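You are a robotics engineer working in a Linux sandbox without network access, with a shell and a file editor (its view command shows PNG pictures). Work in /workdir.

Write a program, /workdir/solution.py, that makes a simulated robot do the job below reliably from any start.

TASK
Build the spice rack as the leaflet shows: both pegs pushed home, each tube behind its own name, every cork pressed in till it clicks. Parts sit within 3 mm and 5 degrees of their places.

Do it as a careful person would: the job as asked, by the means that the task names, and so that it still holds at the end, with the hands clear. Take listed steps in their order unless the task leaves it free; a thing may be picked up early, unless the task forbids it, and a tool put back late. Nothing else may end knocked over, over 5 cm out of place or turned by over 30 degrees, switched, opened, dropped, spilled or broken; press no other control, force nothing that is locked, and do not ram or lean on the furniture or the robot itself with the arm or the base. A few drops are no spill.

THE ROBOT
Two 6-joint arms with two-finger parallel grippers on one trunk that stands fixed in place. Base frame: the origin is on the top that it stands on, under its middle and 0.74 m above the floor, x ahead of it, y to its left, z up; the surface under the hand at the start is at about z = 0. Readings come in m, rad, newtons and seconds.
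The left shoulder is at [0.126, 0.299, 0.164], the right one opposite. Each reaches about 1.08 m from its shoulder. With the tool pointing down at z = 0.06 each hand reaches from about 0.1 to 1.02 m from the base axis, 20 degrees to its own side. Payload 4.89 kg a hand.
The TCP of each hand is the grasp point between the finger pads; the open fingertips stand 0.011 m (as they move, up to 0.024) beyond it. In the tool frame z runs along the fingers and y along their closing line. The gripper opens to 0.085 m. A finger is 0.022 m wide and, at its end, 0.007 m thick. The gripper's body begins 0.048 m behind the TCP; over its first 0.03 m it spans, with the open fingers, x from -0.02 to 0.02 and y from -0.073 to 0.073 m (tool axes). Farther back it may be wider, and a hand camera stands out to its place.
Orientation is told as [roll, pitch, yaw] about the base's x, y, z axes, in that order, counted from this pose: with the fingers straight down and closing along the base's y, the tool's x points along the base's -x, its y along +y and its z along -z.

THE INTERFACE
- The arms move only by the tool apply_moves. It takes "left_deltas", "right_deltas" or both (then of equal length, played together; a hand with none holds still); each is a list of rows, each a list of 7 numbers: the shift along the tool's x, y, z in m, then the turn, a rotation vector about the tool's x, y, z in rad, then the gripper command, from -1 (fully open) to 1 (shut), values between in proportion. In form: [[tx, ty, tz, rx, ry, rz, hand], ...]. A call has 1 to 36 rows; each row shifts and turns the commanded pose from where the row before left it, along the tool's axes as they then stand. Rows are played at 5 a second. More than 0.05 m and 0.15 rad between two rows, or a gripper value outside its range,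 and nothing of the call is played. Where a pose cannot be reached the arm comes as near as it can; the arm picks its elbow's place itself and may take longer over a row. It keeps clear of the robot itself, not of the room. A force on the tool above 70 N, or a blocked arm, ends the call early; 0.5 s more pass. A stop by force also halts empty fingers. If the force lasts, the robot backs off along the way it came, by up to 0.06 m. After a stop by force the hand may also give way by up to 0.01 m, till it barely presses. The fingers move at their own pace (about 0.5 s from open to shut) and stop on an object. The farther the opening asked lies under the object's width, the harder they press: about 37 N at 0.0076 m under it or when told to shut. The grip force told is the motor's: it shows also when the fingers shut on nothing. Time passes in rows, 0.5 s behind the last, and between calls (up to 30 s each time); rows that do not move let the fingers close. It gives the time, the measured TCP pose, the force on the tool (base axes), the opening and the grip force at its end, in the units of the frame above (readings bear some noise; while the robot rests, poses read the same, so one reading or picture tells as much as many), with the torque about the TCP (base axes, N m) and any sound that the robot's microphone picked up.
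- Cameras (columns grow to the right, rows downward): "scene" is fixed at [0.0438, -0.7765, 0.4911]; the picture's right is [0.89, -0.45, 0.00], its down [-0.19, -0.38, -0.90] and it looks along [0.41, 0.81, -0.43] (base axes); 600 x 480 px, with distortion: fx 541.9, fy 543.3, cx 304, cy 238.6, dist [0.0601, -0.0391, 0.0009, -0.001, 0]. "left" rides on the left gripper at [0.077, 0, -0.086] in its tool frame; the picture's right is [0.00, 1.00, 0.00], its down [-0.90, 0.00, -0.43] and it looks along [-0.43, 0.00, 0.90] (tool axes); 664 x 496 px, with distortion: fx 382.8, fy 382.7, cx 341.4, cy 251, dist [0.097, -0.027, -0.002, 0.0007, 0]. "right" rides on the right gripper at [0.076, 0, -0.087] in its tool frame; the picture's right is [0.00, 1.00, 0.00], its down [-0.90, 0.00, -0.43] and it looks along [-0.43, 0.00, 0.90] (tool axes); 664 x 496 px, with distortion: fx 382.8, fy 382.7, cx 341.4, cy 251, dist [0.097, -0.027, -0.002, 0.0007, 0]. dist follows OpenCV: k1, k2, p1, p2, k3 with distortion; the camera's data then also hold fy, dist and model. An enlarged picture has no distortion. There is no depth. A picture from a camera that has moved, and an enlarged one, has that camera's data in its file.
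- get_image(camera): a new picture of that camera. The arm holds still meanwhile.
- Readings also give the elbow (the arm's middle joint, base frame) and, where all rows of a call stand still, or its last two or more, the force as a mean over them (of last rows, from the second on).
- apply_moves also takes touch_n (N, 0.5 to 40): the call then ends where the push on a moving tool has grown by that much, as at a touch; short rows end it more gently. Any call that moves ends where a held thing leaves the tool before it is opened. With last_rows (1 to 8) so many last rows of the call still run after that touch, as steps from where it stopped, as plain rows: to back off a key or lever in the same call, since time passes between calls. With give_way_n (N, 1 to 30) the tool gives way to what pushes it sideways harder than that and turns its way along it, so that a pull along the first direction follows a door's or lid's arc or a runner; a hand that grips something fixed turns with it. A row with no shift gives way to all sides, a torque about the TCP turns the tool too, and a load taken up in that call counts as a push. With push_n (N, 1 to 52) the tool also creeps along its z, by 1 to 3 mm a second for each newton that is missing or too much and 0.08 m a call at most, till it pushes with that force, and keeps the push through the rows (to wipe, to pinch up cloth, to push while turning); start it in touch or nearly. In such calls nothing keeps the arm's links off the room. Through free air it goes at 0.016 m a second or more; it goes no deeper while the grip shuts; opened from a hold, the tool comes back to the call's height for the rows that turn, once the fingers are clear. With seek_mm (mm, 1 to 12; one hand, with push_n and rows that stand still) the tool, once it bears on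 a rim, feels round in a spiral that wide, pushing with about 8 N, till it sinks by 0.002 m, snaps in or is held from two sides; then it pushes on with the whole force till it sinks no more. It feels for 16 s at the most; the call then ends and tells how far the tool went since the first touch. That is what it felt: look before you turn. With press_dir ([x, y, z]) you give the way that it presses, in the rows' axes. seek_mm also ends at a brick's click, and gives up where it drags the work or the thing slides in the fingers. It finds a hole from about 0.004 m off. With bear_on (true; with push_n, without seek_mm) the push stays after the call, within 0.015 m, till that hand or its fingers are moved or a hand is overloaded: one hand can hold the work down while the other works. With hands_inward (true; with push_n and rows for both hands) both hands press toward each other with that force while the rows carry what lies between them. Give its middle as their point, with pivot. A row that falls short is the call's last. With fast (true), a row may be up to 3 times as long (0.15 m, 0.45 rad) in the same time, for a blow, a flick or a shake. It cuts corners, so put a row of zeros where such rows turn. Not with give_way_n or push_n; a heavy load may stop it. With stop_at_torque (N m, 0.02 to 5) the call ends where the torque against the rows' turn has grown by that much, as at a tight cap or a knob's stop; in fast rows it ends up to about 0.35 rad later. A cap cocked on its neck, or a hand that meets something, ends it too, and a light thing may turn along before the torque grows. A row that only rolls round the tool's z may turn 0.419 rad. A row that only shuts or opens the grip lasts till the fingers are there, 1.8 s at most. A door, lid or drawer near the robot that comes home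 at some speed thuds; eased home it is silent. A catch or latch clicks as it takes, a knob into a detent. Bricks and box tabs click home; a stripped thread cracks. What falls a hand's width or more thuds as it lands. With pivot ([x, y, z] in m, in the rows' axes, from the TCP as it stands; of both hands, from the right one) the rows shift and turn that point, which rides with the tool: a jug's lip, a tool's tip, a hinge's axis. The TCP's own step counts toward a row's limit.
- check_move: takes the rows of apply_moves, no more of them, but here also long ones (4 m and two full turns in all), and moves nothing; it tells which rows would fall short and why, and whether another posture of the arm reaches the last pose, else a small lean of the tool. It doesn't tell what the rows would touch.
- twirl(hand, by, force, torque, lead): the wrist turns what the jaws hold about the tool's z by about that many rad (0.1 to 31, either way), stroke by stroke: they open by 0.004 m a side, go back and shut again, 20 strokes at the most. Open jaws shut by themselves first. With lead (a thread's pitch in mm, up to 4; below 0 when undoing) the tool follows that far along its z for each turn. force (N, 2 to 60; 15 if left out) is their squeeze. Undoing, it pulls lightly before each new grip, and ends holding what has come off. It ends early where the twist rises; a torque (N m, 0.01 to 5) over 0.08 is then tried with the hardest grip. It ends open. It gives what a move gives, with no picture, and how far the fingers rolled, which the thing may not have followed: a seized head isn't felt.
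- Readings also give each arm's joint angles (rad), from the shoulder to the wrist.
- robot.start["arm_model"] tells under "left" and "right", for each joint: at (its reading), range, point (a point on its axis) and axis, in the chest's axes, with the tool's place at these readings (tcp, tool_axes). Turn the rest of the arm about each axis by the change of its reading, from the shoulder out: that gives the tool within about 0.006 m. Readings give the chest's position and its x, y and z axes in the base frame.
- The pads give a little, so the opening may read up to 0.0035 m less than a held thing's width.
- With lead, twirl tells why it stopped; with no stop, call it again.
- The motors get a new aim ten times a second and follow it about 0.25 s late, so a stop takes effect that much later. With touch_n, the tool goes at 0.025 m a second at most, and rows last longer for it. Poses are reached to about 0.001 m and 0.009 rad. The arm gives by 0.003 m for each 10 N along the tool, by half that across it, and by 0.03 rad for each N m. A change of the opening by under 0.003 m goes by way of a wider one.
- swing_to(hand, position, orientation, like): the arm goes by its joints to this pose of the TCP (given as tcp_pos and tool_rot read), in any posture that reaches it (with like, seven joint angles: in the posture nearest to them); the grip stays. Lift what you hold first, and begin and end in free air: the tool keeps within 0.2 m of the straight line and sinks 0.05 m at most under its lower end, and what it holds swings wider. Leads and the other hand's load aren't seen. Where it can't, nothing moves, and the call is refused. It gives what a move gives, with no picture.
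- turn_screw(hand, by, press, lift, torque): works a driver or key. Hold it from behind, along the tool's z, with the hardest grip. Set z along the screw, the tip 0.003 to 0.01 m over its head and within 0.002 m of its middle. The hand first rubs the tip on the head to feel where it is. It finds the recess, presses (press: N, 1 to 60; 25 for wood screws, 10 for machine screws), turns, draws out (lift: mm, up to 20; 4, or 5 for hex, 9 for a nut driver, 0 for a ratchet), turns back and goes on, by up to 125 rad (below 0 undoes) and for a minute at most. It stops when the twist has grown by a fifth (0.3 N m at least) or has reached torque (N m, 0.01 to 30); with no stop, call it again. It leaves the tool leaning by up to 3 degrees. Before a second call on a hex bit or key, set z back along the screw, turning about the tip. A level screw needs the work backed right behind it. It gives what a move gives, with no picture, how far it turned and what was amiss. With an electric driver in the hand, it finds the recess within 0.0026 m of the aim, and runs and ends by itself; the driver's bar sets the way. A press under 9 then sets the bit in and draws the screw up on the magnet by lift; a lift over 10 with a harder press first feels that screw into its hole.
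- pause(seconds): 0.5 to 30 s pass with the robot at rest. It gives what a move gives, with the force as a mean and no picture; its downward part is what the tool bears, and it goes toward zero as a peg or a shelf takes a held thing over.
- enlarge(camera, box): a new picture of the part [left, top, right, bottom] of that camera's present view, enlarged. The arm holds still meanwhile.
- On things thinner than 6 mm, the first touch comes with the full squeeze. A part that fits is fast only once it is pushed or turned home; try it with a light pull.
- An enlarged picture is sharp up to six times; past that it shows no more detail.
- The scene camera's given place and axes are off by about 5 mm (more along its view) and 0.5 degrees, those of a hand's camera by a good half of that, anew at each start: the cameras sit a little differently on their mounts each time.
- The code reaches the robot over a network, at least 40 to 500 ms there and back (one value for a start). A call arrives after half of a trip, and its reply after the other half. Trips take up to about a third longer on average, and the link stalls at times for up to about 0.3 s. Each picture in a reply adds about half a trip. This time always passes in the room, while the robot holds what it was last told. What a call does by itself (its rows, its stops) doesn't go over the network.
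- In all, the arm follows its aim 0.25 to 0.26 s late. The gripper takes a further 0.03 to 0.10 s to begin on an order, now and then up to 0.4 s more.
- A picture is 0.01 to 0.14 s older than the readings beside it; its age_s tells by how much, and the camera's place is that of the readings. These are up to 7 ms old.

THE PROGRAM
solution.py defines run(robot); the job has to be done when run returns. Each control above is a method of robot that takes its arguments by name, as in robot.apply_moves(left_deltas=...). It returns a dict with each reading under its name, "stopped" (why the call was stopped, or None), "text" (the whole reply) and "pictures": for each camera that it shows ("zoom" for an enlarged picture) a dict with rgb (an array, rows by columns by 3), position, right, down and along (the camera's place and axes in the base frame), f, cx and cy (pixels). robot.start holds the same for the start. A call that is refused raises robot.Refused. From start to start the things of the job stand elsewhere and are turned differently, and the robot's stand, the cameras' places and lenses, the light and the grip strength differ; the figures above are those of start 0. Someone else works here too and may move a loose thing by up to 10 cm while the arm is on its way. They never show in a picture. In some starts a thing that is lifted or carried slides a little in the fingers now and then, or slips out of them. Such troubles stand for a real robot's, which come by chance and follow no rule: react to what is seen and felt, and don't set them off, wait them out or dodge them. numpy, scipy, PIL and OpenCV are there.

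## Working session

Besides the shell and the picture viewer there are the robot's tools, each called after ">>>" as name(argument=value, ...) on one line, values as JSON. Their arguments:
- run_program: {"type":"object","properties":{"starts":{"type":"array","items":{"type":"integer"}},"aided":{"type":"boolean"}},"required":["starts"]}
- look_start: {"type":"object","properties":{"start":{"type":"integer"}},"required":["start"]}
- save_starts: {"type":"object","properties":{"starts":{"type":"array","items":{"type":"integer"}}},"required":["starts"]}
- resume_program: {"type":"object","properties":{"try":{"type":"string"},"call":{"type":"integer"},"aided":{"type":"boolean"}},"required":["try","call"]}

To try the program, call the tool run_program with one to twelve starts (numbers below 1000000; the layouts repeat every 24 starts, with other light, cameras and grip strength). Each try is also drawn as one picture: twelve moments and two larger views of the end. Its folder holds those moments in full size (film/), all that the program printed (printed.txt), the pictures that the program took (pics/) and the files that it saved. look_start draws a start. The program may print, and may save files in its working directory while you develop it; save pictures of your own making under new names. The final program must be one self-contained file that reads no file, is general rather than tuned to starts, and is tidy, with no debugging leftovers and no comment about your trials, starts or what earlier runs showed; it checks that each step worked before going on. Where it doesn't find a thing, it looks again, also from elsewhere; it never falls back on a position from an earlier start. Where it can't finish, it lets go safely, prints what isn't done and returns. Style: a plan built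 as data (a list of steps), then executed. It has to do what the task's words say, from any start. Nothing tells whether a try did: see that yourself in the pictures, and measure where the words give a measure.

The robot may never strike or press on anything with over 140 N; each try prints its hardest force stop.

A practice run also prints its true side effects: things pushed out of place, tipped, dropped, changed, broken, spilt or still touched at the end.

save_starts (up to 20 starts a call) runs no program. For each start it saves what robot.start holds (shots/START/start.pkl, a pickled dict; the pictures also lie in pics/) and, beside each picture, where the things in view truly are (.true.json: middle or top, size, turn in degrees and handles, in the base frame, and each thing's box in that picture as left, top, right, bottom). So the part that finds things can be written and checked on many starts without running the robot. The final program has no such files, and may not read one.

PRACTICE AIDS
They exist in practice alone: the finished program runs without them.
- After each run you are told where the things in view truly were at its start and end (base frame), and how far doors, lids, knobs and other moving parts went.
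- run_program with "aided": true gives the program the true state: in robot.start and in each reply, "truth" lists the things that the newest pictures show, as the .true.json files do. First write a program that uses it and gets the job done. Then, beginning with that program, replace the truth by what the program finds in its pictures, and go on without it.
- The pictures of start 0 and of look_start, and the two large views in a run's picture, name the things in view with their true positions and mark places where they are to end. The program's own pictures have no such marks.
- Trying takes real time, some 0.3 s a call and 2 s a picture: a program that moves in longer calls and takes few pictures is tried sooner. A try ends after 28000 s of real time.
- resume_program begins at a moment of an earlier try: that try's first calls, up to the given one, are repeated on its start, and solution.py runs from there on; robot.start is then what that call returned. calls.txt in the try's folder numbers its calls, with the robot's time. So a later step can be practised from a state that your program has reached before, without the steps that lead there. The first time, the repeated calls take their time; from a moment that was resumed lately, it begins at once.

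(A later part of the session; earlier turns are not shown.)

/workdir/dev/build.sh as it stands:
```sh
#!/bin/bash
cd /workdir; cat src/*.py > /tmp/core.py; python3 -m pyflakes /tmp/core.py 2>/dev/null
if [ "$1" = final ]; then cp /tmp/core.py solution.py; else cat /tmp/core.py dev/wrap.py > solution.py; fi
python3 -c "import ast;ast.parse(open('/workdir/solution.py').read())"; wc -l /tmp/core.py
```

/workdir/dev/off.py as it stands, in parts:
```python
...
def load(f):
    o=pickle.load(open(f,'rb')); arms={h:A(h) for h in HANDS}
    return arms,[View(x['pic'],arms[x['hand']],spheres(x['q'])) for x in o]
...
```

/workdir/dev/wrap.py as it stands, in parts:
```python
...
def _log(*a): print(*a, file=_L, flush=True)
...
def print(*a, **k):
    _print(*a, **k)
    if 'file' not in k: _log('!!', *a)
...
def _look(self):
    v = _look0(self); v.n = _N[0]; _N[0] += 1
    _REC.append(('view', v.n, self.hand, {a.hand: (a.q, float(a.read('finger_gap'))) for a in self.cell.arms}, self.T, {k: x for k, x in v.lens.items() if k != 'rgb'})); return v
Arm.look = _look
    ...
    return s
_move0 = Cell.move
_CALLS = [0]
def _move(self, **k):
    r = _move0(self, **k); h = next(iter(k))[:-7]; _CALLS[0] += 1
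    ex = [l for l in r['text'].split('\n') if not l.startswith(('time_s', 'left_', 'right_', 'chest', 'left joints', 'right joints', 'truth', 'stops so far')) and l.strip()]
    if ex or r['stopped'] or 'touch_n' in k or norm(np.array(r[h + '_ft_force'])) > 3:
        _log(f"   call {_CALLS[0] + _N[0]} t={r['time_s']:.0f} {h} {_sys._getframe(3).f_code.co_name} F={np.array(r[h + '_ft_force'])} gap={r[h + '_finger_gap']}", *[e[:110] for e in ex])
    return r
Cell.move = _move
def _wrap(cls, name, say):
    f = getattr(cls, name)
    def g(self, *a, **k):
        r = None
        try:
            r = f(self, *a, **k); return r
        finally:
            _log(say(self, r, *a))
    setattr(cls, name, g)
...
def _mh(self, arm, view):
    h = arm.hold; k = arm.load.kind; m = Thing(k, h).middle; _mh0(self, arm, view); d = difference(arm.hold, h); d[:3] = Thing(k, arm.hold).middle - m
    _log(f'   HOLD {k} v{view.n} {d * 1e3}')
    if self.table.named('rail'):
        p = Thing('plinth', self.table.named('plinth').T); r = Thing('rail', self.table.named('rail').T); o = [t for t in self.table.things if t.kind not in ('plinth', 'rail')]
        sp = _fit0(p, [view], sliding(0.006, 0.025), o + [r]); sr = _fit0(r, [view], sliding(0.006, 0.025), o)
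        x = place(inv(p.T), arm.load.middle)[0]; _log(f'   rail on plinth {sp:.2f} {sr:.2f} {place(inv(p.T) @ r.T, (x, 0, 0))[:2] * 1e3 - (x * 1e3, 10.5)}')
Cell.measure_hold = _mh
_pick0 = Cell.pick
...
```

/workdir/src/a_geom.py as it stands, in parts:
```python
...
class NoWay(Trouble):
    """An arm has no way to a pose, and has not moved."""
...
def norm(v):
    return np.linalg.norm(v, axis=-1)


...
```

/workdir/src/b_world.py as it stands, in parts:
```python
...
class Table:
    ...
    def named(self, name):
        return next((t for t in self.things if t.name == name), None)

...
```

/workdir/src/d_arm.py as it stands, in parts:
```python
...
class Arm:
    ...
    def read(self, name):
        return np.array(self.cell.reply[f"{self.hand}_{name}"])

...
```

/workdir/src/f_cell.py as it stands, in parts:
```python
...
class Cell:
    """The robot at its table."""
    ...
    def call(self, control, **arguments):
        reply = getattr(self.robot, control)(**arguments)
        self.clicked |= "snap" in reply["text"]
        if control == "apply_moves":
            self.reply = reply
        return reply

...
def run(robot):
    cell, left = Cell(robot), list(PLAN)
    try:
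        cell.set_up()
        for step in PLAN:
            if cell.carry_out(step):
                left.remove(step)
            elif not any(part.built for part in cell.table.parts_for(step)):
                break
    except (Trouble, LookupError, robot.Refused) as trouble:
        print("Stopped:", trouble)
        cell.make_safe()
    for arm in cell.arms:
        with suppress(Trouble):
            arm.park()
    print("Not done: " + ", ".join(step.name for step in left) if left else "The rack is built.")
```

```bash
cd /workdir && python3 - <<'E'
import pickle,re,collections
for f in ('runs/021_start0/cm.pkl','runs/014_start0/cm.pkl'):
    o=pickle.load(open(f,'rb'))
    def txt(x):
        return [y for y in x if isinstance(y,str) and len(y)>12][0]
    try:
        c=collections.Counter(re.sub(r'\d+(\.\d+)?','N',txt(x))[:330] for x in o)
    except Exception as e:
        print(e, [type(y) for y in o[0]], o[0]); continue
    for k,v in c.most_common(12): print(v,repr(k))
    print()
E
grep -n "check_move" -A3 runs/021_start0/solution.py | head -30; grep -i "check" runs/014_start0/calls.txt | head -3
```

```text
list index out of range [<class 'tuple'>, <class 'tuple'>, <class 'tuple'>, <class 'tuple'>, <class 'tuple'>, <class 'tuple'>, <class 'tuple'>, <class 'tuple'>, <class 'tuple'>, <class 'tuple'>, <class 'tuple'>, <class 'tuple'>, <class 'tuple'>, <class 'tuple'>, <class 'tuple'>, <class 'tuple'>, <class 'tuple'>, <class 'tuple'>, <class 'tuple'>, <class 'tuple'>, <class 'tuple'>, <class 'tuple'>, <class 'tuple'>, <class 'tuple'>, <class 'tuple'>, <class 'tuple'>, <class 'tuple'>, <class 'tuple'>, <class 'tuple'>, <class 'tuple'>, <class 'tuple'>, <class 'tuple'>, <class 'tuple'>, <class 'tuple'>, <class 'tuple'>, <class 'tuple'>, <class 'tuple'>, <class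 'tuple'>, <class 'tuple'>, <class 'tuple'>, <class 'tuple'>, <class 'tuple'>, <class 'tuple'>, <class 'tuple'>, <class 'tuple'>, <class 'tuple'>, <class 'tuple'>, <class 'tuple'>, <class 'tuple'>, <class 'tuple'>, <class 'tuple'>, <class 'tuple'>, <class 'tuple'>, <class 'tuple'>, <class 'tuple'>, <class 'tuple'>, <class 'tuple'>, <class 'tuple'>, <class 'tuple'>, <class 'tuple'>, <class 'tuple'>, <class 'tuple'>, <class 'tuple'>, <class 'tuple'>, <class 'tuple'>, <class 'tuple'>, <class 'tuple'>, <class 'tuple'>, <class 'tuple'>, <class 'tuple'>, <class 'tuple'>, <class 'tuple'>, <class 'tuple'>, <class 'tuple'>, <class 'tuple'>, <class 'tuple'>, <class 'tuple'>, <class 'tuple'>, <class 'tuple'>, <class 'tuple'>, <class 'tuple'>, <class 'tuple'>, <class 'tuple'>, <class 'tuple'>, <class 'tuple'>, <class 'tuple'>, <class 'tuple'>, <class 'tuple'>, <class 'tuple'>, <class 'tuple'>, <class 'tuple'>, <class 'tuple'>, <class 'tuple'>, <class 'tuple'>, <class 'tuple'>, <class 'tuple'>, <class 'tuple'>, <class 'tuple'>, <class 'tuple'>, <class 'tuple'>, <class 'tuple'>, <class 'tuple'>, <class 'tuple'>, <class 'tuple'>, <class 'tuple'>, <class 'tuple'>, <class 'tuple'>, <class 'tuple'>, <class 'tuple'>, <class 'tuple'>, <class 'tuple'>, <class 'tuple'>, <class 'tuple'>, <class 'tuple'>, <class 'tuple'>, <class 'tuple'>, <class 'tuple'>, <class 'tuple'>, <class 'tuple'>, <class 'tuple'>, <class 'tuple'>, <class 'tuple'>, <class 'tuple'>, <class 'tuple'>, <class 'tuple'>, <class 'tuple'>, <class 'tuple'>, <class 'tuple'>, <class 'tuple'>, <class 'tuple'>, <class 'tuple'>, <class 'tuple'>, <class 'tuple'>, <class 'tuple'>, <class 'tuple'>, <class 'tuple'>, <class 'tuple'>, <class 'tuple'>, <class 'tuple'>, <class 'tuple'>, <class 'tuple'>, <class 'tuple'>, <class 'tuple'>, <class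 'tuple'>, <class 'tuple'>, <class 'tuple'>, <class 'tuple'>, <class 'tuple'>, <class 'tuple'>, <class 'tuple'>, <class 'tuple'>, <class 'tuple'>, <class 'tuple'>, <class 'tuple'>, <class 'tuple'>, <class 'tuple'>, <class 'tuple'>, <class 'tuple'>, <class 'tuple'>, <class 'tuple'>, <class 'tuple'>, <class 'tuple'>, <class 'tuple'>, <class 'tuple'>, <class 'tuple'>, <class 'tuple'>, <class 'tuple'>, <class 'tuple'>, <class 'tuple'>, <class 'tuple'>, <class 'tuple'>, <class 'tuple'>, <class 'tuple'>, <class 'tuple'>, <class 'tuple'>, <class 'tuple'>, <class 'tuple'>, <class 'tuple'>, <class 'tuple'>, <class 'tuple'>, <class 'tuple'>, <class 'tuple'>, <class 'tuple'>, <class 'tuple'>, <class 'tuple'>, <class 'tuple'>, <class 'tuple'>, <class 'tuple'>, <class 'tuple'>, <class 'tuple'>, <class 'tuple'>, <class 'tuple'>, <class 'tuple'>, <class 'tuple'>, <class 'tuple'>, <class 'tuple'>, <class 'tuple'>, <class 'tuple'>, <class 'tuple'>, <class 'tuple'>, <class 'tuple'>, <class 'tuple'>, <class 'tuple'>, <class 'tuple'>, <class 'tuple'>, <class 'tuple'>, <class 'tuple'>, <class 'tuple'>, <class 'tuple'>, <class 'tuple'>, <class 'tuple'>, <class 'tuple'>, <class 'tuple'>, <class 'tuple'>, <class 'tuple'>, <class 'tuple'>, <class 'tuple'>, <class 'tuple'>, <class 'tuple'>, <class 'tuple'>, <class 'tuple'>, <class 'tuple'>, <class 'tuple'>, <class 'tuple'>, <class 'tuple'>, <class 'tuple'>, <class 'tuple'>, <class 'tuple'>, <class 'tuple'>, <class 'tuple'>, <class 'tuple'>, <class 'tuple'>, <class 'tuple'>, <class 'tuple'>, <class 'tuple'>, <class 'tuple'>, <class 'tuple'>, <class 'tuple'>, <class 'tuple'>, <class 'tuple'>, <class 'tuple'>, <class 'tuple'>, <class 'tuple'>, <class 'tuple'>, <class 'tuple'>, <class 'tuple'>, <class 'tuple'>, <class 'tuple'>, <class 'tuple'>, <class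 'tuple'>, <class 'tuple'>, <class 'tuple'>, <class 'tuple'>, <class 'tuple'>, <class 'tuple'>, <class 'tuple'>, <class 'tuple'>, <class 'tuple'>, <class 'tuple'>, <class 'tuple'>, <class 'tuple'>, <class 'tuple'>, <class 'tuple'>, <class 'tuple'>, <class 'tuple'>, <class 'tuple'>, <class 'tuple'>, <class 'tuple'>, <class 'tuple'>, <class 'tuple'>, <class 'tuple'>, <class 'tuple'>, <class 'tuple'>, <class 'tuple'>, <class 'tuple'>, <class 'tuple'>, <class 'tuple'>, <class 'tuple'>, <class 'tuple'>, <class 'tuple'>, <class 'tuple'>, <class 'tuple'>, <class 'tuple'>, <class 'tuple'>, <class 'tuple'>, <class 'tuple'>, <class 'tuple'>, <class 'tuple'>, <class 'tuple'>, <class 'tuple'>, <class 'tuple'>, <class 'tuple'>, <class 'tuple'>, <class 'tuple'>, <class 'tuple'>, <class 'tuple'>, <class 'tuple'>, <class 'tuple'>, <class 'tuple'>, <class 'tuple'>, <class 'tuple'>, <class 'tuple'>, <class 'tuple'>, <class 'tuple'>, <class 'tuple'>, <class 'tuple'>, <class 'tuple'>, <class 'tuple'>, <class 'tuple'>, <class 'tuple'>, <class 'tuple'>, <class 'tuple'>, <class 'tuple'>, <class 'tuple'>, <class 'tuple'>, <class 'tuple'>, <class 'tuple'>, <class 'tuple'>, <class 'tuple'>, <class 'tuple'>, <class 'tuple'>, <class 'tuple'>, <class 'tuple'>, <class 'tuple'>, <class 'tuple'>, <class 'tuple'>, <class 'tuple'>, <class 'tuple'>, <class 'tuple'>, <class 'tuple'>] [(array([[ 0.93590877, -0.35224249,  0.        ,  0.28504736],
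       [-0.35224249, -0.93590877,  0.        , -0.26578839],
       [ 0.        ,  0.        , -1.        ,  0.02432479],
       [ 0.        ,  0.        ,  0.        ,  1.        ]]), array([[ 0.93590877, -0.35224249,  0.        ,  0.1506821 ],
       [-0.35224249, -0.93590877,  0.        , -0.33246654],
       [ 0.        ,  0.        , -1.        ,  0.02432479],
       [ 0.        ,  0.        ,  0.        ,  1.        ]]), -1, "left hand would fall short: row 29, 30, 31, 32, 33, 34 (row 29: the arm would meet the robot's body; short by 0.008 m and 0.0 rad; no clear posture reaches the last pose from here)"), (array([[-0.95309903, -0.30265861,  0.        ,  0.29280742],
       [-0.30265861,  0.95309903,  0.        , -0.29528765],
       [ 0.        ,  0.        , -1.        ,  0.1141158 ],
       [ 0.        ,  0.        ,  0.        ,  1.        ]]), array([[-0.95309903, -0.30265861,  0.        ,  0.15356309],
       [-0.30265861,  0.95309903,  0.        , -0.35106413],
       [ 0.        ,  0.        , -1.        ,  0.1141158 ],
       [ 0.        ,  0.        ,  0.        ,  1.        ]]), -1, 'left hand would fall short: row 27, 28, 29, 30, 31, 32, 33, 34 (row 27: the arm would meet the other arm; short by 0.006 m and 0.0 rad; no clear posture reaches the last pose from here; it does with the tool turned by [-0.471, 0.244, 0.0] rad about the base axes)'), (array([[ 0.21575174, -0.97644825,  0.        ,  0.23206426],
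       [-0.97644825, -0.21575174,  0.        ,  0.13023915],
       [ 0.        ,  0.        , -1.        ,  0.02989195],
       [ 0.        ,  0.        ,  0.        ,  1.        ]]), array([[ 0.21575174, -0.97644825,  0.        ,  0.09741247],
       [-0.97644825, -0.21575174,  0.        ,  0.06414152],
       [ 0.        ,  0.        , -1.        ,  0.02989195],
       [ 0.        ,  0.        ,  0.        ,  1.        ]]), -1, 'every row is in reach'), (array([[ 0.25569939,  0.96436035, -0.06802155,  0.244886  ],
       [ 0.93194818, -0.26459235, -0.24791829, -0.3222694 ],
       [-0.25708055,  0.        , -0.96638998,  0.03209339],
       [ 0.        ,  0.        ,  0.        ,  1.        ]]), array([[ 0.25569939,  0.96436035, -0.06802155,  0.10720738],
       [ 0.93194818, -0.26459235, -0.24791829, -0.38180594],
       [-0.25708055,  0.        , -0.96638998,  0.03209339],
       [ 0.        ,  0.        ,  0.        ,  1.        ]]), 0.4, "left hand would fall short: row 18, 19, 20, 21, 22, 23, 24, 25, 26, 27, 28, 29, 30, 31, 32, 33, 34 (row 18: the arm would meet the robot's body; short by 0.006 m and 0.0 rad; no clear posture reaches the last pose from here)"), (array([[ 0.85659302, -0.16032708,  0.49045247,  0.2082708 ],
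       [-0.13913492, -0.98706394, -0.07966334, -0.26085622],
       [ 0.49688014,  0.        , -0.86781918,  0.13159392],
       [ 0.        ,  0.        ,  0.        ,  1.        ]]), array([[ 0.85659302, -0.16032708,  0.49045247,  0.09119553],
       [-0.13913492, -0.98706394, -0.07966334, -0.35462925],
       [ 0.49688014,  0.        , -0.86781918,  0.13159392],
       [ 0.        ,  0.        ,  0.        ,  1.        ]]), 0.4, 'left hand would fall short: row 17, 18, 19, 20, 21, 22, 23, 24, 25, 26, 27, 28, 29, 30, 31, 32, 33, 34 (row 17: the arm would meet the other arm; short by 0.007 m and 0.0 rad; no clear posture reaches the last pose from here)'), (array([[ 0.50825833,  0.86120466,  0.        ,  0.24076294],
       [ 0.86120466, -0.50825833,  0.        ,  0.11730653],
       [ 0.        ,  0.        , -1.        ,  0.02830674],
       [ 0.        ,  0.        ,  0.        ,  1.        ]]), array([[ 0.50825833,  0.86120466,  0.        ,  0.10287524],
       [ 0.86120466, -0.50825833,  0.        ,  0.05825585],
       [ 0.        ,  0.        , -1.        ,  0.02830674],
       [ 0.        ,  0.        ,  0.        ,  1.        ]]), 0.4, 'every row is in reach'), (array([[-0.95891167,  0.2494551 ,  0.13513165,  0.17201518],
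       [ 0.24701443,  0.96838637, -0.03480974, -0.25759871],
       [-0.13954311,  0.        , -0.990216  ,  0.03585768],
       [ 0.        ,  0.        ,  0.        ,  1.        ]]), array([[-0.95891167,  0.2494551 ,  0.13513165,  0.07029423],
       [ 0.24701443,  0.96838637, -0.03480974, -0.36783867],
       [-0.13954311,  0.        , -0.990216  ,  0.03585768],
       [ 0.        ,  0.        ,  0.        ,  1.        ]]), -1, "left hand would fall short: row 8, 9, 10, 11, 12, 13, 14, 15, 16, 17, 18, 19, 20, 21, 22, 23, 24, 25, 26, 27, 28, 29, 30, 31, 32, 33, 34 (row 8: the arm would meet the robot's body; short by 0.003 m and 0.0 rad; no clear posture reaches the last pose from here)"), (array([[-0.08248881,  0.99652419, -0.01162448,  0.25330255],
       [ 0.9867742 ,  0.08330385,  0.13905809, -0.24117661],
       [ 0.13954311,  0.        , -0.990216  ,  0.15637643],
       [ 0.        ,  0.        ,  0.        ,  1.        ]]), array([[-0.08248881,  0.99652419, -0.01162448,  0.1276031 ],
       [ 0.9867742 ,  0.08330385,  0.13905809, -0.32302798],
       [ 0.13954311,  0.        , -0.990216  ,  0.15637643],
       [ 0.        ,  0.        ,  0.        ,  1.        ]]), -1, 'left hand would fall short: row 33, 34 (row 33: the arm would meet the other arm; short by 0.007 m and 0.0 rad; no clear posture reaches the last pose from here; it does with the tool turned by [-0.192, 0.175, 0.017] rad about the base axes)'), (array([[ 0.55526532,  0.81845063,  0.14771254,  0.27081233],
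       [ 0.79094249, -0.57457686,  0.21040774,  0.00515212],
       [ 0.25708055,  0.        , -0.96638998,  0.04259091],
       [ 0.        ,  0.        ,  0.        ,  1.        ]]), array([[ 0.55526532,  0.81845063,  0.14771254,  0.12083424],
       [ 0.79094249, -0.57457686,  0.21040774,  0.00258835],
       [ 0.25708055,  0.        , -0.96638998,  0.04259091],
       [ 0.        ,  0.        ,  0.        ,  1.        ]]), -1, 'every row is in reach'), (array([[ 0.69162294, -0.72225876,  0.        ,  0.32712938],
       [-0.72225876, -0.69162294,  0.        , -0.39455041],
       [ 0.        ,  0.        , -1.        ,  0.0458385 ],
       [ 0.        ,  0.        ,  0.        ,  1.        ]]), array([[ 0.69162294, -0.72225876,  0.        ,  0.17753324],
       [-0.72225876, -0.69162294,  0.        , -0.40555014],
       [ 0.        ,  0.        , -1.        ,  0.0458385 ],
       [ 0.        ,  0.        ,  0.        ,  1.        ]]), 0.4, "left hand would fall short: row 28, 29, 30, 31, 32, 33, 34 (row 28: the arm would meet the robot's body; short by 0.003 m and 0.0 rad; no clear posture reaches the last pose from here)"), (array([[-0.20386108, -0.97857822, -0.02872849,  0.25181532],
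       [-0.96900381,  0.20587536, -0.13655385, -0.36317108],
       [ 0.13954311,  0.        , -0.990216  ,  0.16851581],
       [ 0.        ,  0.        ,  0.        ,  1.        ]]), array([[-0.20386108, -0.97857822, -0.02872849,  0.10635472],
       [-0.96900381,  0.20587536, -0.13655385, -0.39979365],
       [ 0.13954311,  0.        , -0.990216  ,  0.16851581],
       [ 0.        ,  0.        ,  0.        ,  1.        ]]), 0.4, 'left hand would fall short: row 19, 20, 21, 22, 23, 24, 25, 26, 27, 28, 29, 30, 31, 32, 33, 34 (row 19: the arm would meet the other arm; short by 0.003 m and 0.0 rad; no clear posture reaches the last pose from here)'), (array([[-0.85755971,  0.46102966, -0.22812936,  0.19548182],
       [ 0.44553444,  0.88738473,  0.11852176, -0.16502142],
       [ 0.25708055,  0.        , -0.96638998,  0.04684148],
       [ 0.        ,  0.        ,  0.        ,  1.        ]]), array([[-0.85755971,  0.46102966, -0.22812936,  0.07419427],
       [ 0.44553444,  0.88738473,  0.11852176, -0.07676425],
       [ 0.25708055,  0.        , -0.96638998,  0.04684148],
       [ 0.        ,  0.        ,  0.        ,  1.        ]]), 0.4, 'every row is in reach'), (array([[-0.62054143,  0.69906468,  0.35529834,  0.32528701],
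       [ 0.60666173,  0.71505844, -0.34735135, -0.40063708],
       [-0.49688014,  0.        , -0.86781918,  0.02493522],
       [ 0.        ,  0.        ,  0.        ,  1.        ]]), array([[-0.62054143,  0.69906468,  0.35529834,  0.1755259 ],
       [ 0.60666173,  0.71505844, -0.34735135, -0.40909951],
       [-0.49688014,  0.        , -0.86781918,  0.02493522],
       [ 0.        ,  0.        ,  0.        ,  1.        ]]), -1, "left hand would fall short: row 21, 22, 23, 24, 25, 26, 27, 28, 29, 30, 31, 32, 33, 34 (row 21: the arm would meet the robot's body; short by 0.003 m and 0.0 rad; no clear posture reaches the last pose from here)"), (array([[ 0.96347387,  0.07762697, -0.2563048 ,  0.21459806],
       [ 0.07501792, -0.99698247, -0.01995638, -0.27723334],
       [-0.25708055,  0.        , -0.96638998,  0.11113892],
       [ 0.        ,  0.        ,  0.        ,  1.        ]]), array([[ 0.96347387,  0.07762697, -0.2563048 ,  0.09270862],
       [ 0.07501792, -0.99698247, -0.01995638, -0.36465739],
       [-0.25708055,  0.        , -0.96638998,  0.11113892],
       [ 0.        ,  0.        ,  0.        ,  1.        ]]), -1, 'left hand would fall short: row 25, 26, 27, 28, 29, 30, 31, 32, 33, 34 (row 25: the arm would meet the other arm; short by 0.008 m and 0.0 rad; no clear posture reaches the last pose from here)'), (array([[-0.73754441,  0.67529863,  0.        ,  0.23534014],
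< truncated lines 86-1907 >
...d would fall short: row 26, 27, 28, 29, 30, 31, 32, 33, 34 (row 26: the arm would meet the robot's body; short by 0.008 m and 0.0 rad; no clear posture reaches the last pose from here)"), (array([[-0.48247537,  0.87590954,  0.        ,  0.291618  ],
       [ 0.87590954,  0.48247537,  0.        ,  0.00719252],
       [ 0.        ,  0.        , -1.        ,  0.04676742],
       [ 0.        ,  0.        ,  0.        ,  1.        ]]), array([[-0.48247537,  0.87590954,  0.        ,  0.14165234],
       [ 0.87590954,  0.48247537,  0.        ,  0.0039833 ],
       [ 0.        ,  0.        , -1.        ,  0.04676742],
       [ 0.        ,  0.        ,  0.        ,  1.        ]]), 0.4, 'every row is in reach'), (array([[-0.12746366, -0.99184324,  0.        ,  0.16670196],
       [-0.99184324,  0.12746366,  0.        , -0.24606842],
       [ 0.        ,  0.        , -1.        ,  0.04490643],
       [ 0.        ,  0.        ,  0.        ,  1.        ]]), array([[-0.12746366, -0.99184324,  0.        ,  0.06858888],
       [-0.99184324,  0.12746366,  0.        , -0.35953129],
       [ 0.        ,  0.        , -1.        ,  0.04490643],
       [ 0.        ,  0.        ,  0.        ,  1.        ]]), -1, 'left hand would fall short: row 11, 12, 13, 14, 15, 16, 17, 18, 19, 20, 21, 22, 23, 24, 25, 26, 27, 28, 29, 30, 31, 32, 33, 34 (row 11: the arm would meet the other arm; short by 0.003 m and 0.0 rad; no clear posture reaches the last pose from here)'), (array([[-0.65197411,  0.75824122,  0.        ,  0.25996862],
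       [ 0.75824122,  0.65197411,  0.        , -0.29833745],
       [ 0.        ,  0.        , -1.        ,  0.14542705],
       [ 0.        ,  0.        ,  0.        ,  1.        ]]), array([[-0.65197411,  0.75824122,  0.        ,  0.12423624],
       [ 0.75824122,  0.65197411,  0.        , -0.36218667],
       [ 0.        ,  0.        , -1.        ,  0.14542705],
       [ 0.        ,  0.        ,  0.        ,  1.        ]]), -1, 'left hand would fall short: row 22, 23, 24, 25, 26, 27, 28, 29, 30, 31, 32, 33, 34 (row 22: the arm would meet the other arm; short by 0.004 m and 0.0 rad; no clear posture reaches the last pose from here)'), (array([[-0.32742547, -0.94487701,  0.        ,  0.25833346],
       [-0.94487701,  0.32742547,  0.        ,  0.03506242],
       [ 0.        ,  0.        , -1.        ,  0.03515965],
       [ 0.        ,  0.        ,  0.        ,  1.        ]]), array([[-0.32742547, -0.94487701,  0.        ,  0.10947533],
       [-0.94487701,  0.32742547,  0.        ,  0.01658925],
       [ 0.        ,  0.        , -1.        ,  0.03515965],
       [ 0.        ,  0.        ,  0.        ,  1.        ]]), -1, 'every row is in reach'), (array([[ 0.7437593 , -0.51524307,  0.42584819,  0.29102702],
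       [-0.44713782, -0.85704409, -0.25601405, -0.31310321],
       [ 0.49688014,  0.        , -0.86781918,  0.02164019],
       [ 0.        ,  0.        ,  0.        ,  1.        ]]), array([[ 0.7437593 , -0.51524307,  0.42584819,  0.14959484],
       [-0.44713782, -0.85704409, -0.25601405, -0.36307258],
       [ 0.49688014,  0.        , -0.86781918,  0.02164019],
       [ 0.        ,  0.        ,  0.        ,  1.        ]]), 0.4, "left hand would fall short: row 21, 22, 23, 24, 25, 26, 27, 28, 29, 30, 31, 32, 33, 34 (row 21: the arm would meet the robot's body; short by 0.007 m and 0.0 rad; no clear posture reaches the last pose from here)"), (array([[ 0.57318417, -0.75083659, -0.32818338,  0.21792984],
       [-0.65159039, -0.66048802,  0.37307579, -0.23898911],
       [-0.49688014,  0.        , -0.86781918,  0.16269976],
       [ 0.        ,  0.        ,  0.        ,  1.        ]]), array([[ 0.57318417, -0.75083659, -0.32818338,  0.10107724],
       [-0.65159039, -0.66048802,  0.37307579, -0.33303948],
       [-0.49688014,  0.        , -0.86781918,  0.16269976],
       [ 0.        ,  0.        ,  0.        ,  1.        ]]), 0.4, 'left hand would fall short: row 23, 24, 25, 26, 27, 28, 29, 30, 31, 32, 33, 34 (row 23: the arm would meet the other arm; short by 0.004 m and 0.0 rad; no clear posture reaches the last pose from here)'), (array([[ 0.32163652,  0.89180141, -0.31818264,  0.2483233 ],
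       [ 0.6339937 , -0.45242705, -0.62718558, -0.00332489],
       [-0.70327942,  0.        , -0.71091354,  0.03359307],
       [ 0.        ,  0.        ,  0.        ,  1.        ]]), array([[ 0.32163652,  0.89180141, -0.31818264,  0.0983352 ],
       [ 0.6339937 , -0.45242705, -0.62718558, -0.00143512],
       [-0.70327942,  0.        , -0.71091354,  0.03359307],
       [ 0.        ,  0.        ,  0.        ,  1.        ]]), 0.4, "left hand would fall short: row 33, 34 (row 33: the arm would meet the robot's body; short by 0.003 m and 0.0 rad; no clear posture reaches the last pose from here; it does with the tool turned by [0.175, 0.332, -0.367] rad about the base axes)"), (array([[ 0.07977857, -0.99681261,  0.        ,  0.25876271],
       [-0.99681261, -0.07977857,  0.        , -0.30592096],
       [ 0.        ,  0.        , -1.        ,  0.02217111],
       [ 0.        ,  0.        ,  0.        ,  1.        ]]), array([[ 0.07977857, -0.99681261,  0.        ,  0.12194397],
       [-0.99681261, -0.07977857,  0.        , -0.36740781],
       [ 0.        ,  0.        , -1.        ,  0.02217111],
       [ 0.        ,  0.        ,  0.        ,  1.        ]]), -1, "left hand would fall short: row 16, 17, 18, 19, 20, 21, 22, 23, 24, 25, 26, 27, 28, 29, 30, 31, 32, 33, 34 (row 16: the arm would meet the robot's body; short by 0.004 m and 0.0 rad; no clear posture reaches the last pose from here)"), (array([[ 0.95594207,  0.29355539,  0.        ,  0.31265167],
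       [ 0.29355539, -0.95594207,  0.        , -0.39448017],
       [ 0.        ,  0.        , -1.        ,  0.20062818],
       [ 0.        ,  0.        ,  0.        ,  1.        ]]), array([[ 0.95594207,  0.29355539,  0.        ,  0.16312044],
       [ 0.29355539, -0.95594207,  0.        , -0.40632966],
       [ 0.        ,  0.        , -1.        ,  0.20062818],
       [ 0.        ,  0.        ,  0.        ,  1.        ]]), -1, 'every row is in reach'), (array([[ 0.97733239,  0.21171065,  0.        ,  0.18634571],
       [ 0.21171065, -0.97733239,  0.        ,  0.12555489],
       [ 0.        ,  0.        , -1.        ,  0.03642836],
       [ 0.        ,  0.        ,  0.        ,  1.        ]]), array([[ 0.97733239,  0.21171065,  0.        ,  0.06059364],
       [ 0.21171065, -0.97733239,  0.        ,  0.04378437],
       [ 0.        ,  0.        , -1.        ,  0.03642836],
       [ 0.        ,  0.        ,  0.        ,  1.        ]]), -1, 'every row is in reach'), (array([[ 0.71891826,  0.56010827,  0.41162515,  0.30496145],
       [ 0.4860727 , -0.82841941,  0.27830667, -0.39741125],
       [ 0.49688014,  0.        , -0.86781918,  0.02231275],
       [ 0.        ,  0.        ,  0.        ,  1.        ]]), array([[ 0.71891826,  0.56010827,  0.41162515,  0.15536055],
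       [ 0.4860727 , -0.82841941,  0.27830667, -0.40834608],
       [ 0.49688014,  0.        , -0.86781918,  0.02231275],
       [ 0.        ,  0.        ,  0.        ,  1.        ]]), 0.4, 'left hand would fall short: row 15, 16, 17, 18, 19, 20, 21, 22, 23, 24, 25, 26, 27, 28, 29, 30, 31, 32, 33, 34 (row 15: the arm would meet the other arm; short by 0.007 m and 0.0 rad; no clear posture reaches the last pose from here)'), (array([[ 0.17547077,  0.97934479, -0.10046787,  0.20835747],
       [ 0.84989419, -0.20219739, -0.48661697, -0.222982  ],
       [-0.49688014,  0.        , -0.86781918,  0.20109129],
       [ 0.        ,  0.        ,  0.        ,  1.        ]]), array([[ 0.17547077,  0.97934479, -0.10046787,  0.09635941],
       [ 0.84989419, -0.20219739, -0.48661697, -0.32276393],
       [-0.49688014,  0.        , -0.86781918,  0.20109129],
       [ 0.        ,  0.        ,  0.        ,  1.        ]]), 0.4, 'every row is in reach'), (array([[-0.2198701 , -0.97552916,  0.        ,  0.26782926],
       [-0.97552916,  0.2198701 ,  0.        , -0.10363269],
       [ 0.        ,  0.        , -1.        ,  0.04266283],
       [ 0.        ,  0.        ,  0.        ,  1.        ]]), array([[-0.2198701 , -0.97552916,  0.        ,  0.12545588],
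       [-0.97552916,  0.2198701 ,  0.        , -0.05641172],
       [ 0.        ,  0.        , -1.        ,  0.04266283],
       [ 0.        ,  0.        ,  0.        ,  1.        ]]), 0.4, 'every row is in reach'), (array([[ 0.15644217,  0.98768712,  0.        ,  0.2734761 ],
       [ 0.98768712, -0.15644217,  0.        , -0.27823055],
       [ 0.        ,  0.        , -1.        ,  0.03762571],
       [ 0.        ,  0.        ,  0.        ,  1.        ]]), array([[ 0.15644217,  0.98768712,  0.        ,  0.13892346],
       [ 0.98768712, -0.15644217,  0.        , -0.34452977],
       [ 0.        ,  0.        , -1.        ,  0.03762571],
       [ 0.        ,  0.        ,  0.        ,  1.        ]]), -1, "left hand would fall short: row 27, 28, 29, 30, 31, 32, 33, 34 (row 27: the arm would meet the robot's body; short by 0.007 m and 0.0 rad; no clear posture reaches the last pose from here)"), (array([[ 0.70836675,  0.70584456,  0.        ,  0.18125075],
       [ 0.70584456, -0.70836675,  0.        , -0.18307964],
       [ 0.        ,  0.        , -1.        ,  0.03781536],
       [ 0.        ,  0.        ,  0.        ,  1.        ]]), array([[ 0.70836675,  0.70584456,  0.        ,  0.08128318],
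       [ 0.70584456, -0.70836675,  0.        , -0.29491204],
       [ 0.        ,  0.        , -1.        ,  0.03781536],
       [ 0.        ,  0.        ,  0.        ,  1.        ]]), -1, 'left hand would fall short: row 32, 33, 34 (row 32: the arm would meet the other arm; short by 0.005 m and 0.0 rad; no clear posture reaches the last pose from here)'), (array([[-0.50344531,  0.86110941, -0.07094647,  0.30182992],
       [ 0.85268432,  0.50841969,  0.12016189,  0.00338265],
       [ 0.13954311,  0.        , -0.990216  ,  0.03544786],
       [ 0.        ,  0.        ,  0.        ,  1.        ]]), array([[-0.50344531,  0.86110941, -0.07094647,  0.15183681],
       [ 0.85268432,  0.50841969,  0.12016189,  0.00194559],
       [ 0.13954311,  0.        , -0.990216  ,  0.03544786],
       [ 0.        ,  0.        ,  0.        ,  1.        ]]), -1, 'every row is in reach'), (array([[ 0.66908374, -0.74318702,  0.        ,  0.29433855],
       [-0.74318702, -0.66908374,  0.        , -0.35436768],
       [ 0.        ,  0.        , -1.        ,  0.04656418],
       [ 0.        ,  0.        ,  0.        ,  1.        ]]), array([[ 0.66908374, -0.74318702,  0.        ,  0.14786635],
       [-0.74318702, -0.66908374,  0.        , -0.38670796],
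       [ 0.        ,  0.        , -1.        ,  0.04656418],
       [ 0.        ,  0.        ,  0.        ,  1.        ]]), 0.4, "left hand would fall short: row 23, 24, 25, 26, 27, 28, 29, 30, 31, 32, 33, 34 (row 23: the arm would meet the robot's body; short by 0.005 m and 0.0 rad; no clear posture reaches the last pose from here)"), (array([[-0.39775036, -0.91577992, -0.05605173,  0.27850235],
       [-0.90681992,  0.4016804 , -0.12779078, -0.34282736],
       [ 0.13954311,  0.        , -0.990216  ,  0.19768154],
       [ 0.        ,  0.        ,  0.        ,  1.        ]]), array([[-0.39775036, -0.91577992, -0.05605173,  0.13412097],
       [-0.90681992,  0.4016804 , -0.12779078, -0.38349698],
       [ 0.13954311,  0.        , -0.990216  ,  0.19768154],
       [ 0.        ,  0.        ,  0.        ,  1.        ]]), 0.4, 'left hand would fall short: row 30, 31, 32, 33, 34 (row 30: the arm would meet the other arm; short by 0.007 m and 0.0 rad; no clear posture reaches the last pose from here)'), (array([[ 0.46632736,  0.75479992, -0.46131972,  0.20932802],
       [ 0.53659748, -0.6559551 , -0.53083525, -0.08745059],
       [-0.70327942,  0.        , -0.71091354,  0.02331142],
       [ 0.        ,  0.        ,  0.        ,  1.        ]]), array([[ 0.46632736,  0.75479992, -0.46131972,  0.07050566],
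       [ 0.53659748, -0.6559551 , -0.53083525, -0.03063197],
       [-0.70327942,  0.        , -0.71091354,  0.02331142],
       [ 0.        ,  0.        ,  0.        ,  1.        ]]), 0.4, "left hand would fall short: row 29, 30, 31, 32, 33, 34 (row 29: the arm would meet the robot's body; short by 0.005 m and 0.0 rad; no clear posture reaches the last pose from here)")]
187 'every row is in reach'
5 "right hand would fall short: row N, N, N, N, N, N, N, N, N, N, N, N, N, N, N, N, N, N, N, N, N, N, N, N, N (row N: the arm would meet the robot's body; short by N m and N rad; another posture of the arm reaches the last pose)"
4 "right hand would fall short: row N (row N: the arm would meet the robot's body; short by N m and N rad; no clear posture reaches the last pose from here; it does with the tool turned by [-N, N, N] rad about the base axes)"
4 'right hand would fall short: row N, N, N, N, N (row N: the arm would meet the other arm; short by N m and N rad; no clear posture reaches the last pose from here)'
3 "right hand would fall short: row N, N, N, N (row N: the arm would meet the robot's body; short by N m and N rad; no clear posture reaches the last pose from here; it does with the tool turned by [-N, -N, N] rad about the base axes)"
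3 'right hand would fall short: row N, N, N, N, N, N, N (row N: the arm would meet the other arm; short by N m and N rad; no clear posture reaches the last pose from here)'
3 "right hand would fall short: row N, N (row N: the arm would meet the robot's body; short by N m and N rad; no clear posture reaches the last pose from here; it does with the tool turned by [-N, -N, N] rad about the base axes)"
3 'right hand would fall short: row N, N, N, N (row N: the arm would meet the other arm; short by N m and N rad; no clear posture reaches the last pose from here)'
2 "right hand would fall short: row N, N, N (row N: the arm would meet the robot's body; short by N m and N rad; no clear posture reaches the last pose from here; it does with the tool turned by [-N, N, N] rad about the base axes)"
2 "right hand would fall short: row N, N, N, N, N, N (row N: the arm would meet the robot's body; short by N m and N rad; no clear posture reaches the last pose from here; it does with the tool turned by [N, N, N] rad about the base axes)"
2 "right hand would fall short: row N, N, N, N, N, N, N, N (row N: the arm would meet the robot's body; short by N m and N rad; no clear posture reaches the last pose from here; it does with the tool turned by [-N, -N, N] rad about the base axes)"
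2 'right hand would fall short: row N, N, N (row N: the arm would meet the other arm; short by N m and N rad; no clear posture reaches the last pose from here)'

1516:        try: rr = robot.check_move(left_deltas=rows)
1517-        except robot.Refused as e: print(e); continue
1518-        out.append((A, B, g, rr['text']))
1519-    pickle.dump((out, R.q), open('cm.pkl', 'wb'))
7 12.0 s check_move
8 12.3 s check_move
9 12.7 s check_move
```

```bash
cd /workdir && python3 - <<'E'
import re
p='dev/wrap.py'; s=open(p).read()
a=s.index('_move0 = Cell.move'); b=s.index('def _wrap(')
s=s[:a]+'''_call0 = Cell.call
_CALLS = [0]
def _call(self, control, **k):
    r = _call0(self, control, **k); _CALLS[0] += 1
    if control == 'check_move' and 'every row' not in r['text']: _log(f"   check {_CALLS[0]} {r['text'][-170:]}")
    if control != 'apply_moves': return r
    h = next(iter(k))[:-7]
    ex = [l for l in r['text'].split('\\n') if not l.startswith(('time_s', 'left_', 'right_', 'chest', 'left joints', 'right joints', 'truth', 'stops so far')) and l.strip()]
    if ex or r['stopped'] or 'touch_n' in k or norm(np.array(r[h + '_ft_force'])) > 3:
        _log(f"   call {_CALLS[0]} t={r['time_s']:.0f} {h} {_sys._getframe(3).f_code.co_name} F={np.array(r[h + '_ft_force'])} gap={r[h + '_finger_gap']}", *[e[:110] for e in ex])
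    return r
Cell.call = _call
'''+s[b:]
a=s.index("    if self.table.named('rail'):"); b=s.index('Cell.measure_hold = _mh')
s=s[:a]+s[b:]
s=s.replace('_CALLS[0] + _N[0]','_CALLS[0]')
s=s.replace("_REC.append(('view', v.n,","v.call = _CALLS[0]; _REC.append(('view', v.n,")
open(p,'w').write(s)
p='src/f_cell.py'; s=open(p).read()
s=s.replace('''        reply = getattr(self.robot, control)(**arguments)
''','''        try:
            reply = getattr(self.robot, control)(**arguments)
        except self.robot.Refused as refusal:
            raise NoWay(str(refusal)) from refusal
''')
s=s.replace("except (Trouble, LookupError, robot.Refused) as trouble:","except (Trouble, LookupError) as trouble:")
open(p,'w').write(s)
E
dev/build.sh; ls /tmp/*.py; ls /tmp/found*.pkl | tr '\n' ' '
```

```text
1572 /tmp/core.py
/tmp/core.py
/tmp/exp.py
/tmp/run.py
/tmp/t1.py
/tmp/t10.py
/tmp/t11.py
/tmp/t12.py
/tmp/t13.py
/tmp/t14.py
/tmp/t2.py
/tmp/t3.py
/tmp/t4.py
/tmp/t5.py
/tmp/t6.py
/tmp/t7.py
/tmp/t8.py
/tmp/t9.py
/tmp/v1.py
/tmp/v10.py
/tmp/v2.py
/tmp/v3.py
/tmp/v4.py
/tmp/v5.py
/tmp/v6.py
/tmp/v7.py
/tmp/v8.py
/tmp/v9.py
/tmp/found0.pkl /tmp/found1.pkl /tmp/found12.pkl /tmp/found13.pkl /tmp/found15.pkl /tmp/found17.pkl /tmp/found18.pkl /tmp/found20.pkl /tmp/found21.pkl /tmp/found22.pkl /tmp/found26.pkl /tmp/found3.pkl /tmp/found34.pkl /tmp/found35.pkl /tmp/found4.pkl /tmp/found5.pkl /tmp/found7.pkl /tmp/found8.pkl /tmp/found9.pkl 
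```

```bash
cd /workdir && grep -l "found{" /tmp/t*.py; python3 -m pyflakes --version; cat /tmp/t5.py | head -50; cat dev/mont.py
```

```text
/tmp/t4.py
/tmp/t5.py
/tmp/t6.py
exec(open('/workdir/dev/off.py').read())
M=pickle.load(open('dev/mounts.pkl','rb'))
ims=[]
for s,idx in ((20,(0,1)),(26,(0,1)),(22,(0,2)),(9,(8,3))):
    arms,V=load(SETS[s]); F=pickle.load(open(f'/tmp/found{s}.pkl','rb')); K=[Thing(*t) for t in F['things']]
    for h in HANDS: arms[h].mount=M[s][h]
    ims+=[draw(V[i],K) for i in idx]
    if s in (20,26):
        xs,ys=(np.arange(a,b,CELL) for a,b in zip(F['low'],F['high']))
        L=layer('holder',V,[silhouette(v,K[:2]) for v in V],np.stack(np.meshgrid(xs,ys,.026,indexing='ij'),-1)[:,:,0]); im=cv2.cvtColor((L*255).astype(np.uint8),cv2.COLOR_GRAY2BGR)
        for T in candidates('holder',V,K[:2],F['low'],F['high'],5):
            p=(place(T,[[-.1,0,0],[.1,0,0]])[:,:2]-F['low'])/CELL; cv2.arrowedLine(im,tuple(p[0,::-1].astype(int)),tuple(p[1,::-1].astype(int)),(0,0,255))
        ims.append(im)
    else: ims.append(draw(V[9],K))
mont(ims,3,size=(600,448))
import cv2,numpy as np,sys
def mont(files,cols=3,size=(664,496),out='/workdir/dev/a.png'):
    i=[]
    for f in files:
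        im=cv2.imread(f) if isinstance(f,str) else f
        im=cv2.resize(im,size,interpolation=cv2.INTER_AREA if im.shape[1]>size[0] else cv2.INTER_CUBIC)
        if isinstance(f,str): cv2.putText(im,f[-28:],(4,14),0,0.45,(0,255,255),1)
        i.append(im)
    while len(i)%cols: i.append(np.zeros_like(i[0]))
    cv2.imwrite(out,np.vstack([np.hstack(i[k:k+cols]) for k in range(0,len(i),cols)]))
if __name__=='__main__':
    mont(sys.argv[3:],int(sys.argv[2]),out='/workdir/dev/'+sys.argv[1]+'.png')
python3.13: No module named pyflakes
```

```bash
cd /workdir && cat > dev/lint.py <<'E'
import ast,builtins,dis,sys,types,re
src=open(sys.argv[1]).read(); g={}; code=compile(src,'core','exec'); exec(code,g)
used=set(); attrs=set()
def walk(c):
    for i in dis.get_instructions(c):
        if i.opname in('LOAD_GLOBAL','LOAD_NAME'):
            used.add(i.argval)
            if i.opname=='LOAD_GLOBAL' and i.argval not in g and not hasattr(builtins,i.argval): print('undefined',i.argval,c.co_name)
        if i.opname in('LOAD_ATTR','LOAD_METHOD'): attrs.add(i.argval)
    for k in c.co_consts:
        if isinstance(k,types.CodeType): walk(k)
walk(code)
for n in g:
    if n not in used and not n.startswith('__') and n!='run': print('unused',n)
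tree=ast.parse(src)
for c in tree.body:
    if isinstance(c,ast.ClassDef):
        for f in c.body:
            if isinstance(f,ast.FunctionDef) and f.name not in attrs and not f.name.startswith('__'): print('unused method',c.name,f.name)
for f in ast.walk(tree):
    if isinstance(f,ast.FunctionDef):
        st={n.id for n in ast.walk(f) if isinstance(n,ast.Name) and isinstance(n.ctx,ast.Store)}|{a.arg for a in f.args.args}
        ld={n.id for n in ast.walk(f) if isinstance(n,ast.Name) and isinstance(n.ctx,ast.Load)}
        for n in st-ld-{'_','self'}: print('unused local',f.name,n)
print('long lines',[i+1 for i,l in enumerate(src.split('\n')) if len(l)>120])
E
sed -i 's#python3 -m pyflakes /tmp/core.py 2>/dev/null#python3 dev/lint.py /tmp/core.py#' dev/build.sh; dev/build.sh; cat /tmp/t4.py
```

```text
unused FOREARM
unused LINKS
long lines [546]
1572 /tmp/core.py
exec(open('/workdir/dev/off.py').read())
M=pickle.load(open('dev/mounts.pkl','rb')); DEBUG=[]
NAME={'plinth':'plinth','rail':'rail','upright':'upright','peg':'peg','cork':'stopper','tube':'tube'}
OUT={}
for s in ([int(a) for a in sys.argv[1:]] or SETS):
    arms,V=load(SETS[s]); t0=time.time(); tb=Table(); DEBUG.clear()
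    pl=search('plinth',1,V[:4],[],tb.low,tb.high); pr=search('plinth',1,V[8:12],[],tb.low,tb.high)
    for h in HANDS: arms[h].mount=M[s][h]
    K=(pl or pr)[:1]; fit(K[0],V,sliding(.008,.03))
    K+=search('leaflet',1,V,K,tb.low,tb.high)
    b=[border(V,K,0,.66,.9),border(V,K,1,.52,.9),border(V,K,1,-.44,-.8)]
    tb.high=np.array([b[0] or .7,b[1] or .58]); tb.low[1]=b[2] or -.6
    for k in ('rail','block','holder'): K+=search(k,1,V,K,tb.low,tb.high)
    K+=tubes_in(K[-1],V,K)
    for k,n in (('upright',2),('peg',2),('cork',7)): K+=search(k,n,V,K,tb.low,tb.high)
    err={}
    for k,n in NAME.items():
        e=[min([norm((t.middle if k!='upright' else place(t.T,[0,0,.0505]))[:2]-u['centre'][:2] if k!='peg' else t.T[:2,3]-u['centre'][:2]) for t in K if t.kind==k]+[9]) for u in tr(s,n)]
        err[k]=(sum(t.kind==k for t in K),round(max(e)*1e3,1))
    print(s,'%.0fs'%(time.time()-t0),'borders',np.round(np.array(b,float),3),' '.join(f'{k}:{a}/{e}' for k,(a,e) in err.items()))
    print('    ',' '.join('%s[%s|%s]'%(k,min([a for a,f in r if f],default=None),max([a for a,f in r if not f],default=None)) for k,r in DEBUG),flush=True)
    tubes=[t for t in K if t.kind=='tube']
    OUT[s]=dict(things=[(t.kind,t.T) for t in K],low=tb.low,high=tb.high,patch=patch_colours(K[0],V,K),tubes={min(tr(s,'tube'),key=lambda u:norm(t.T[:2,3]-u['centre'][:2]))['name']:tube_colour(t,V,K) for t in tubes})
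    pickle.dump(OUT[s],open(f'/tmp/found{s}.pkl','wb'))
```

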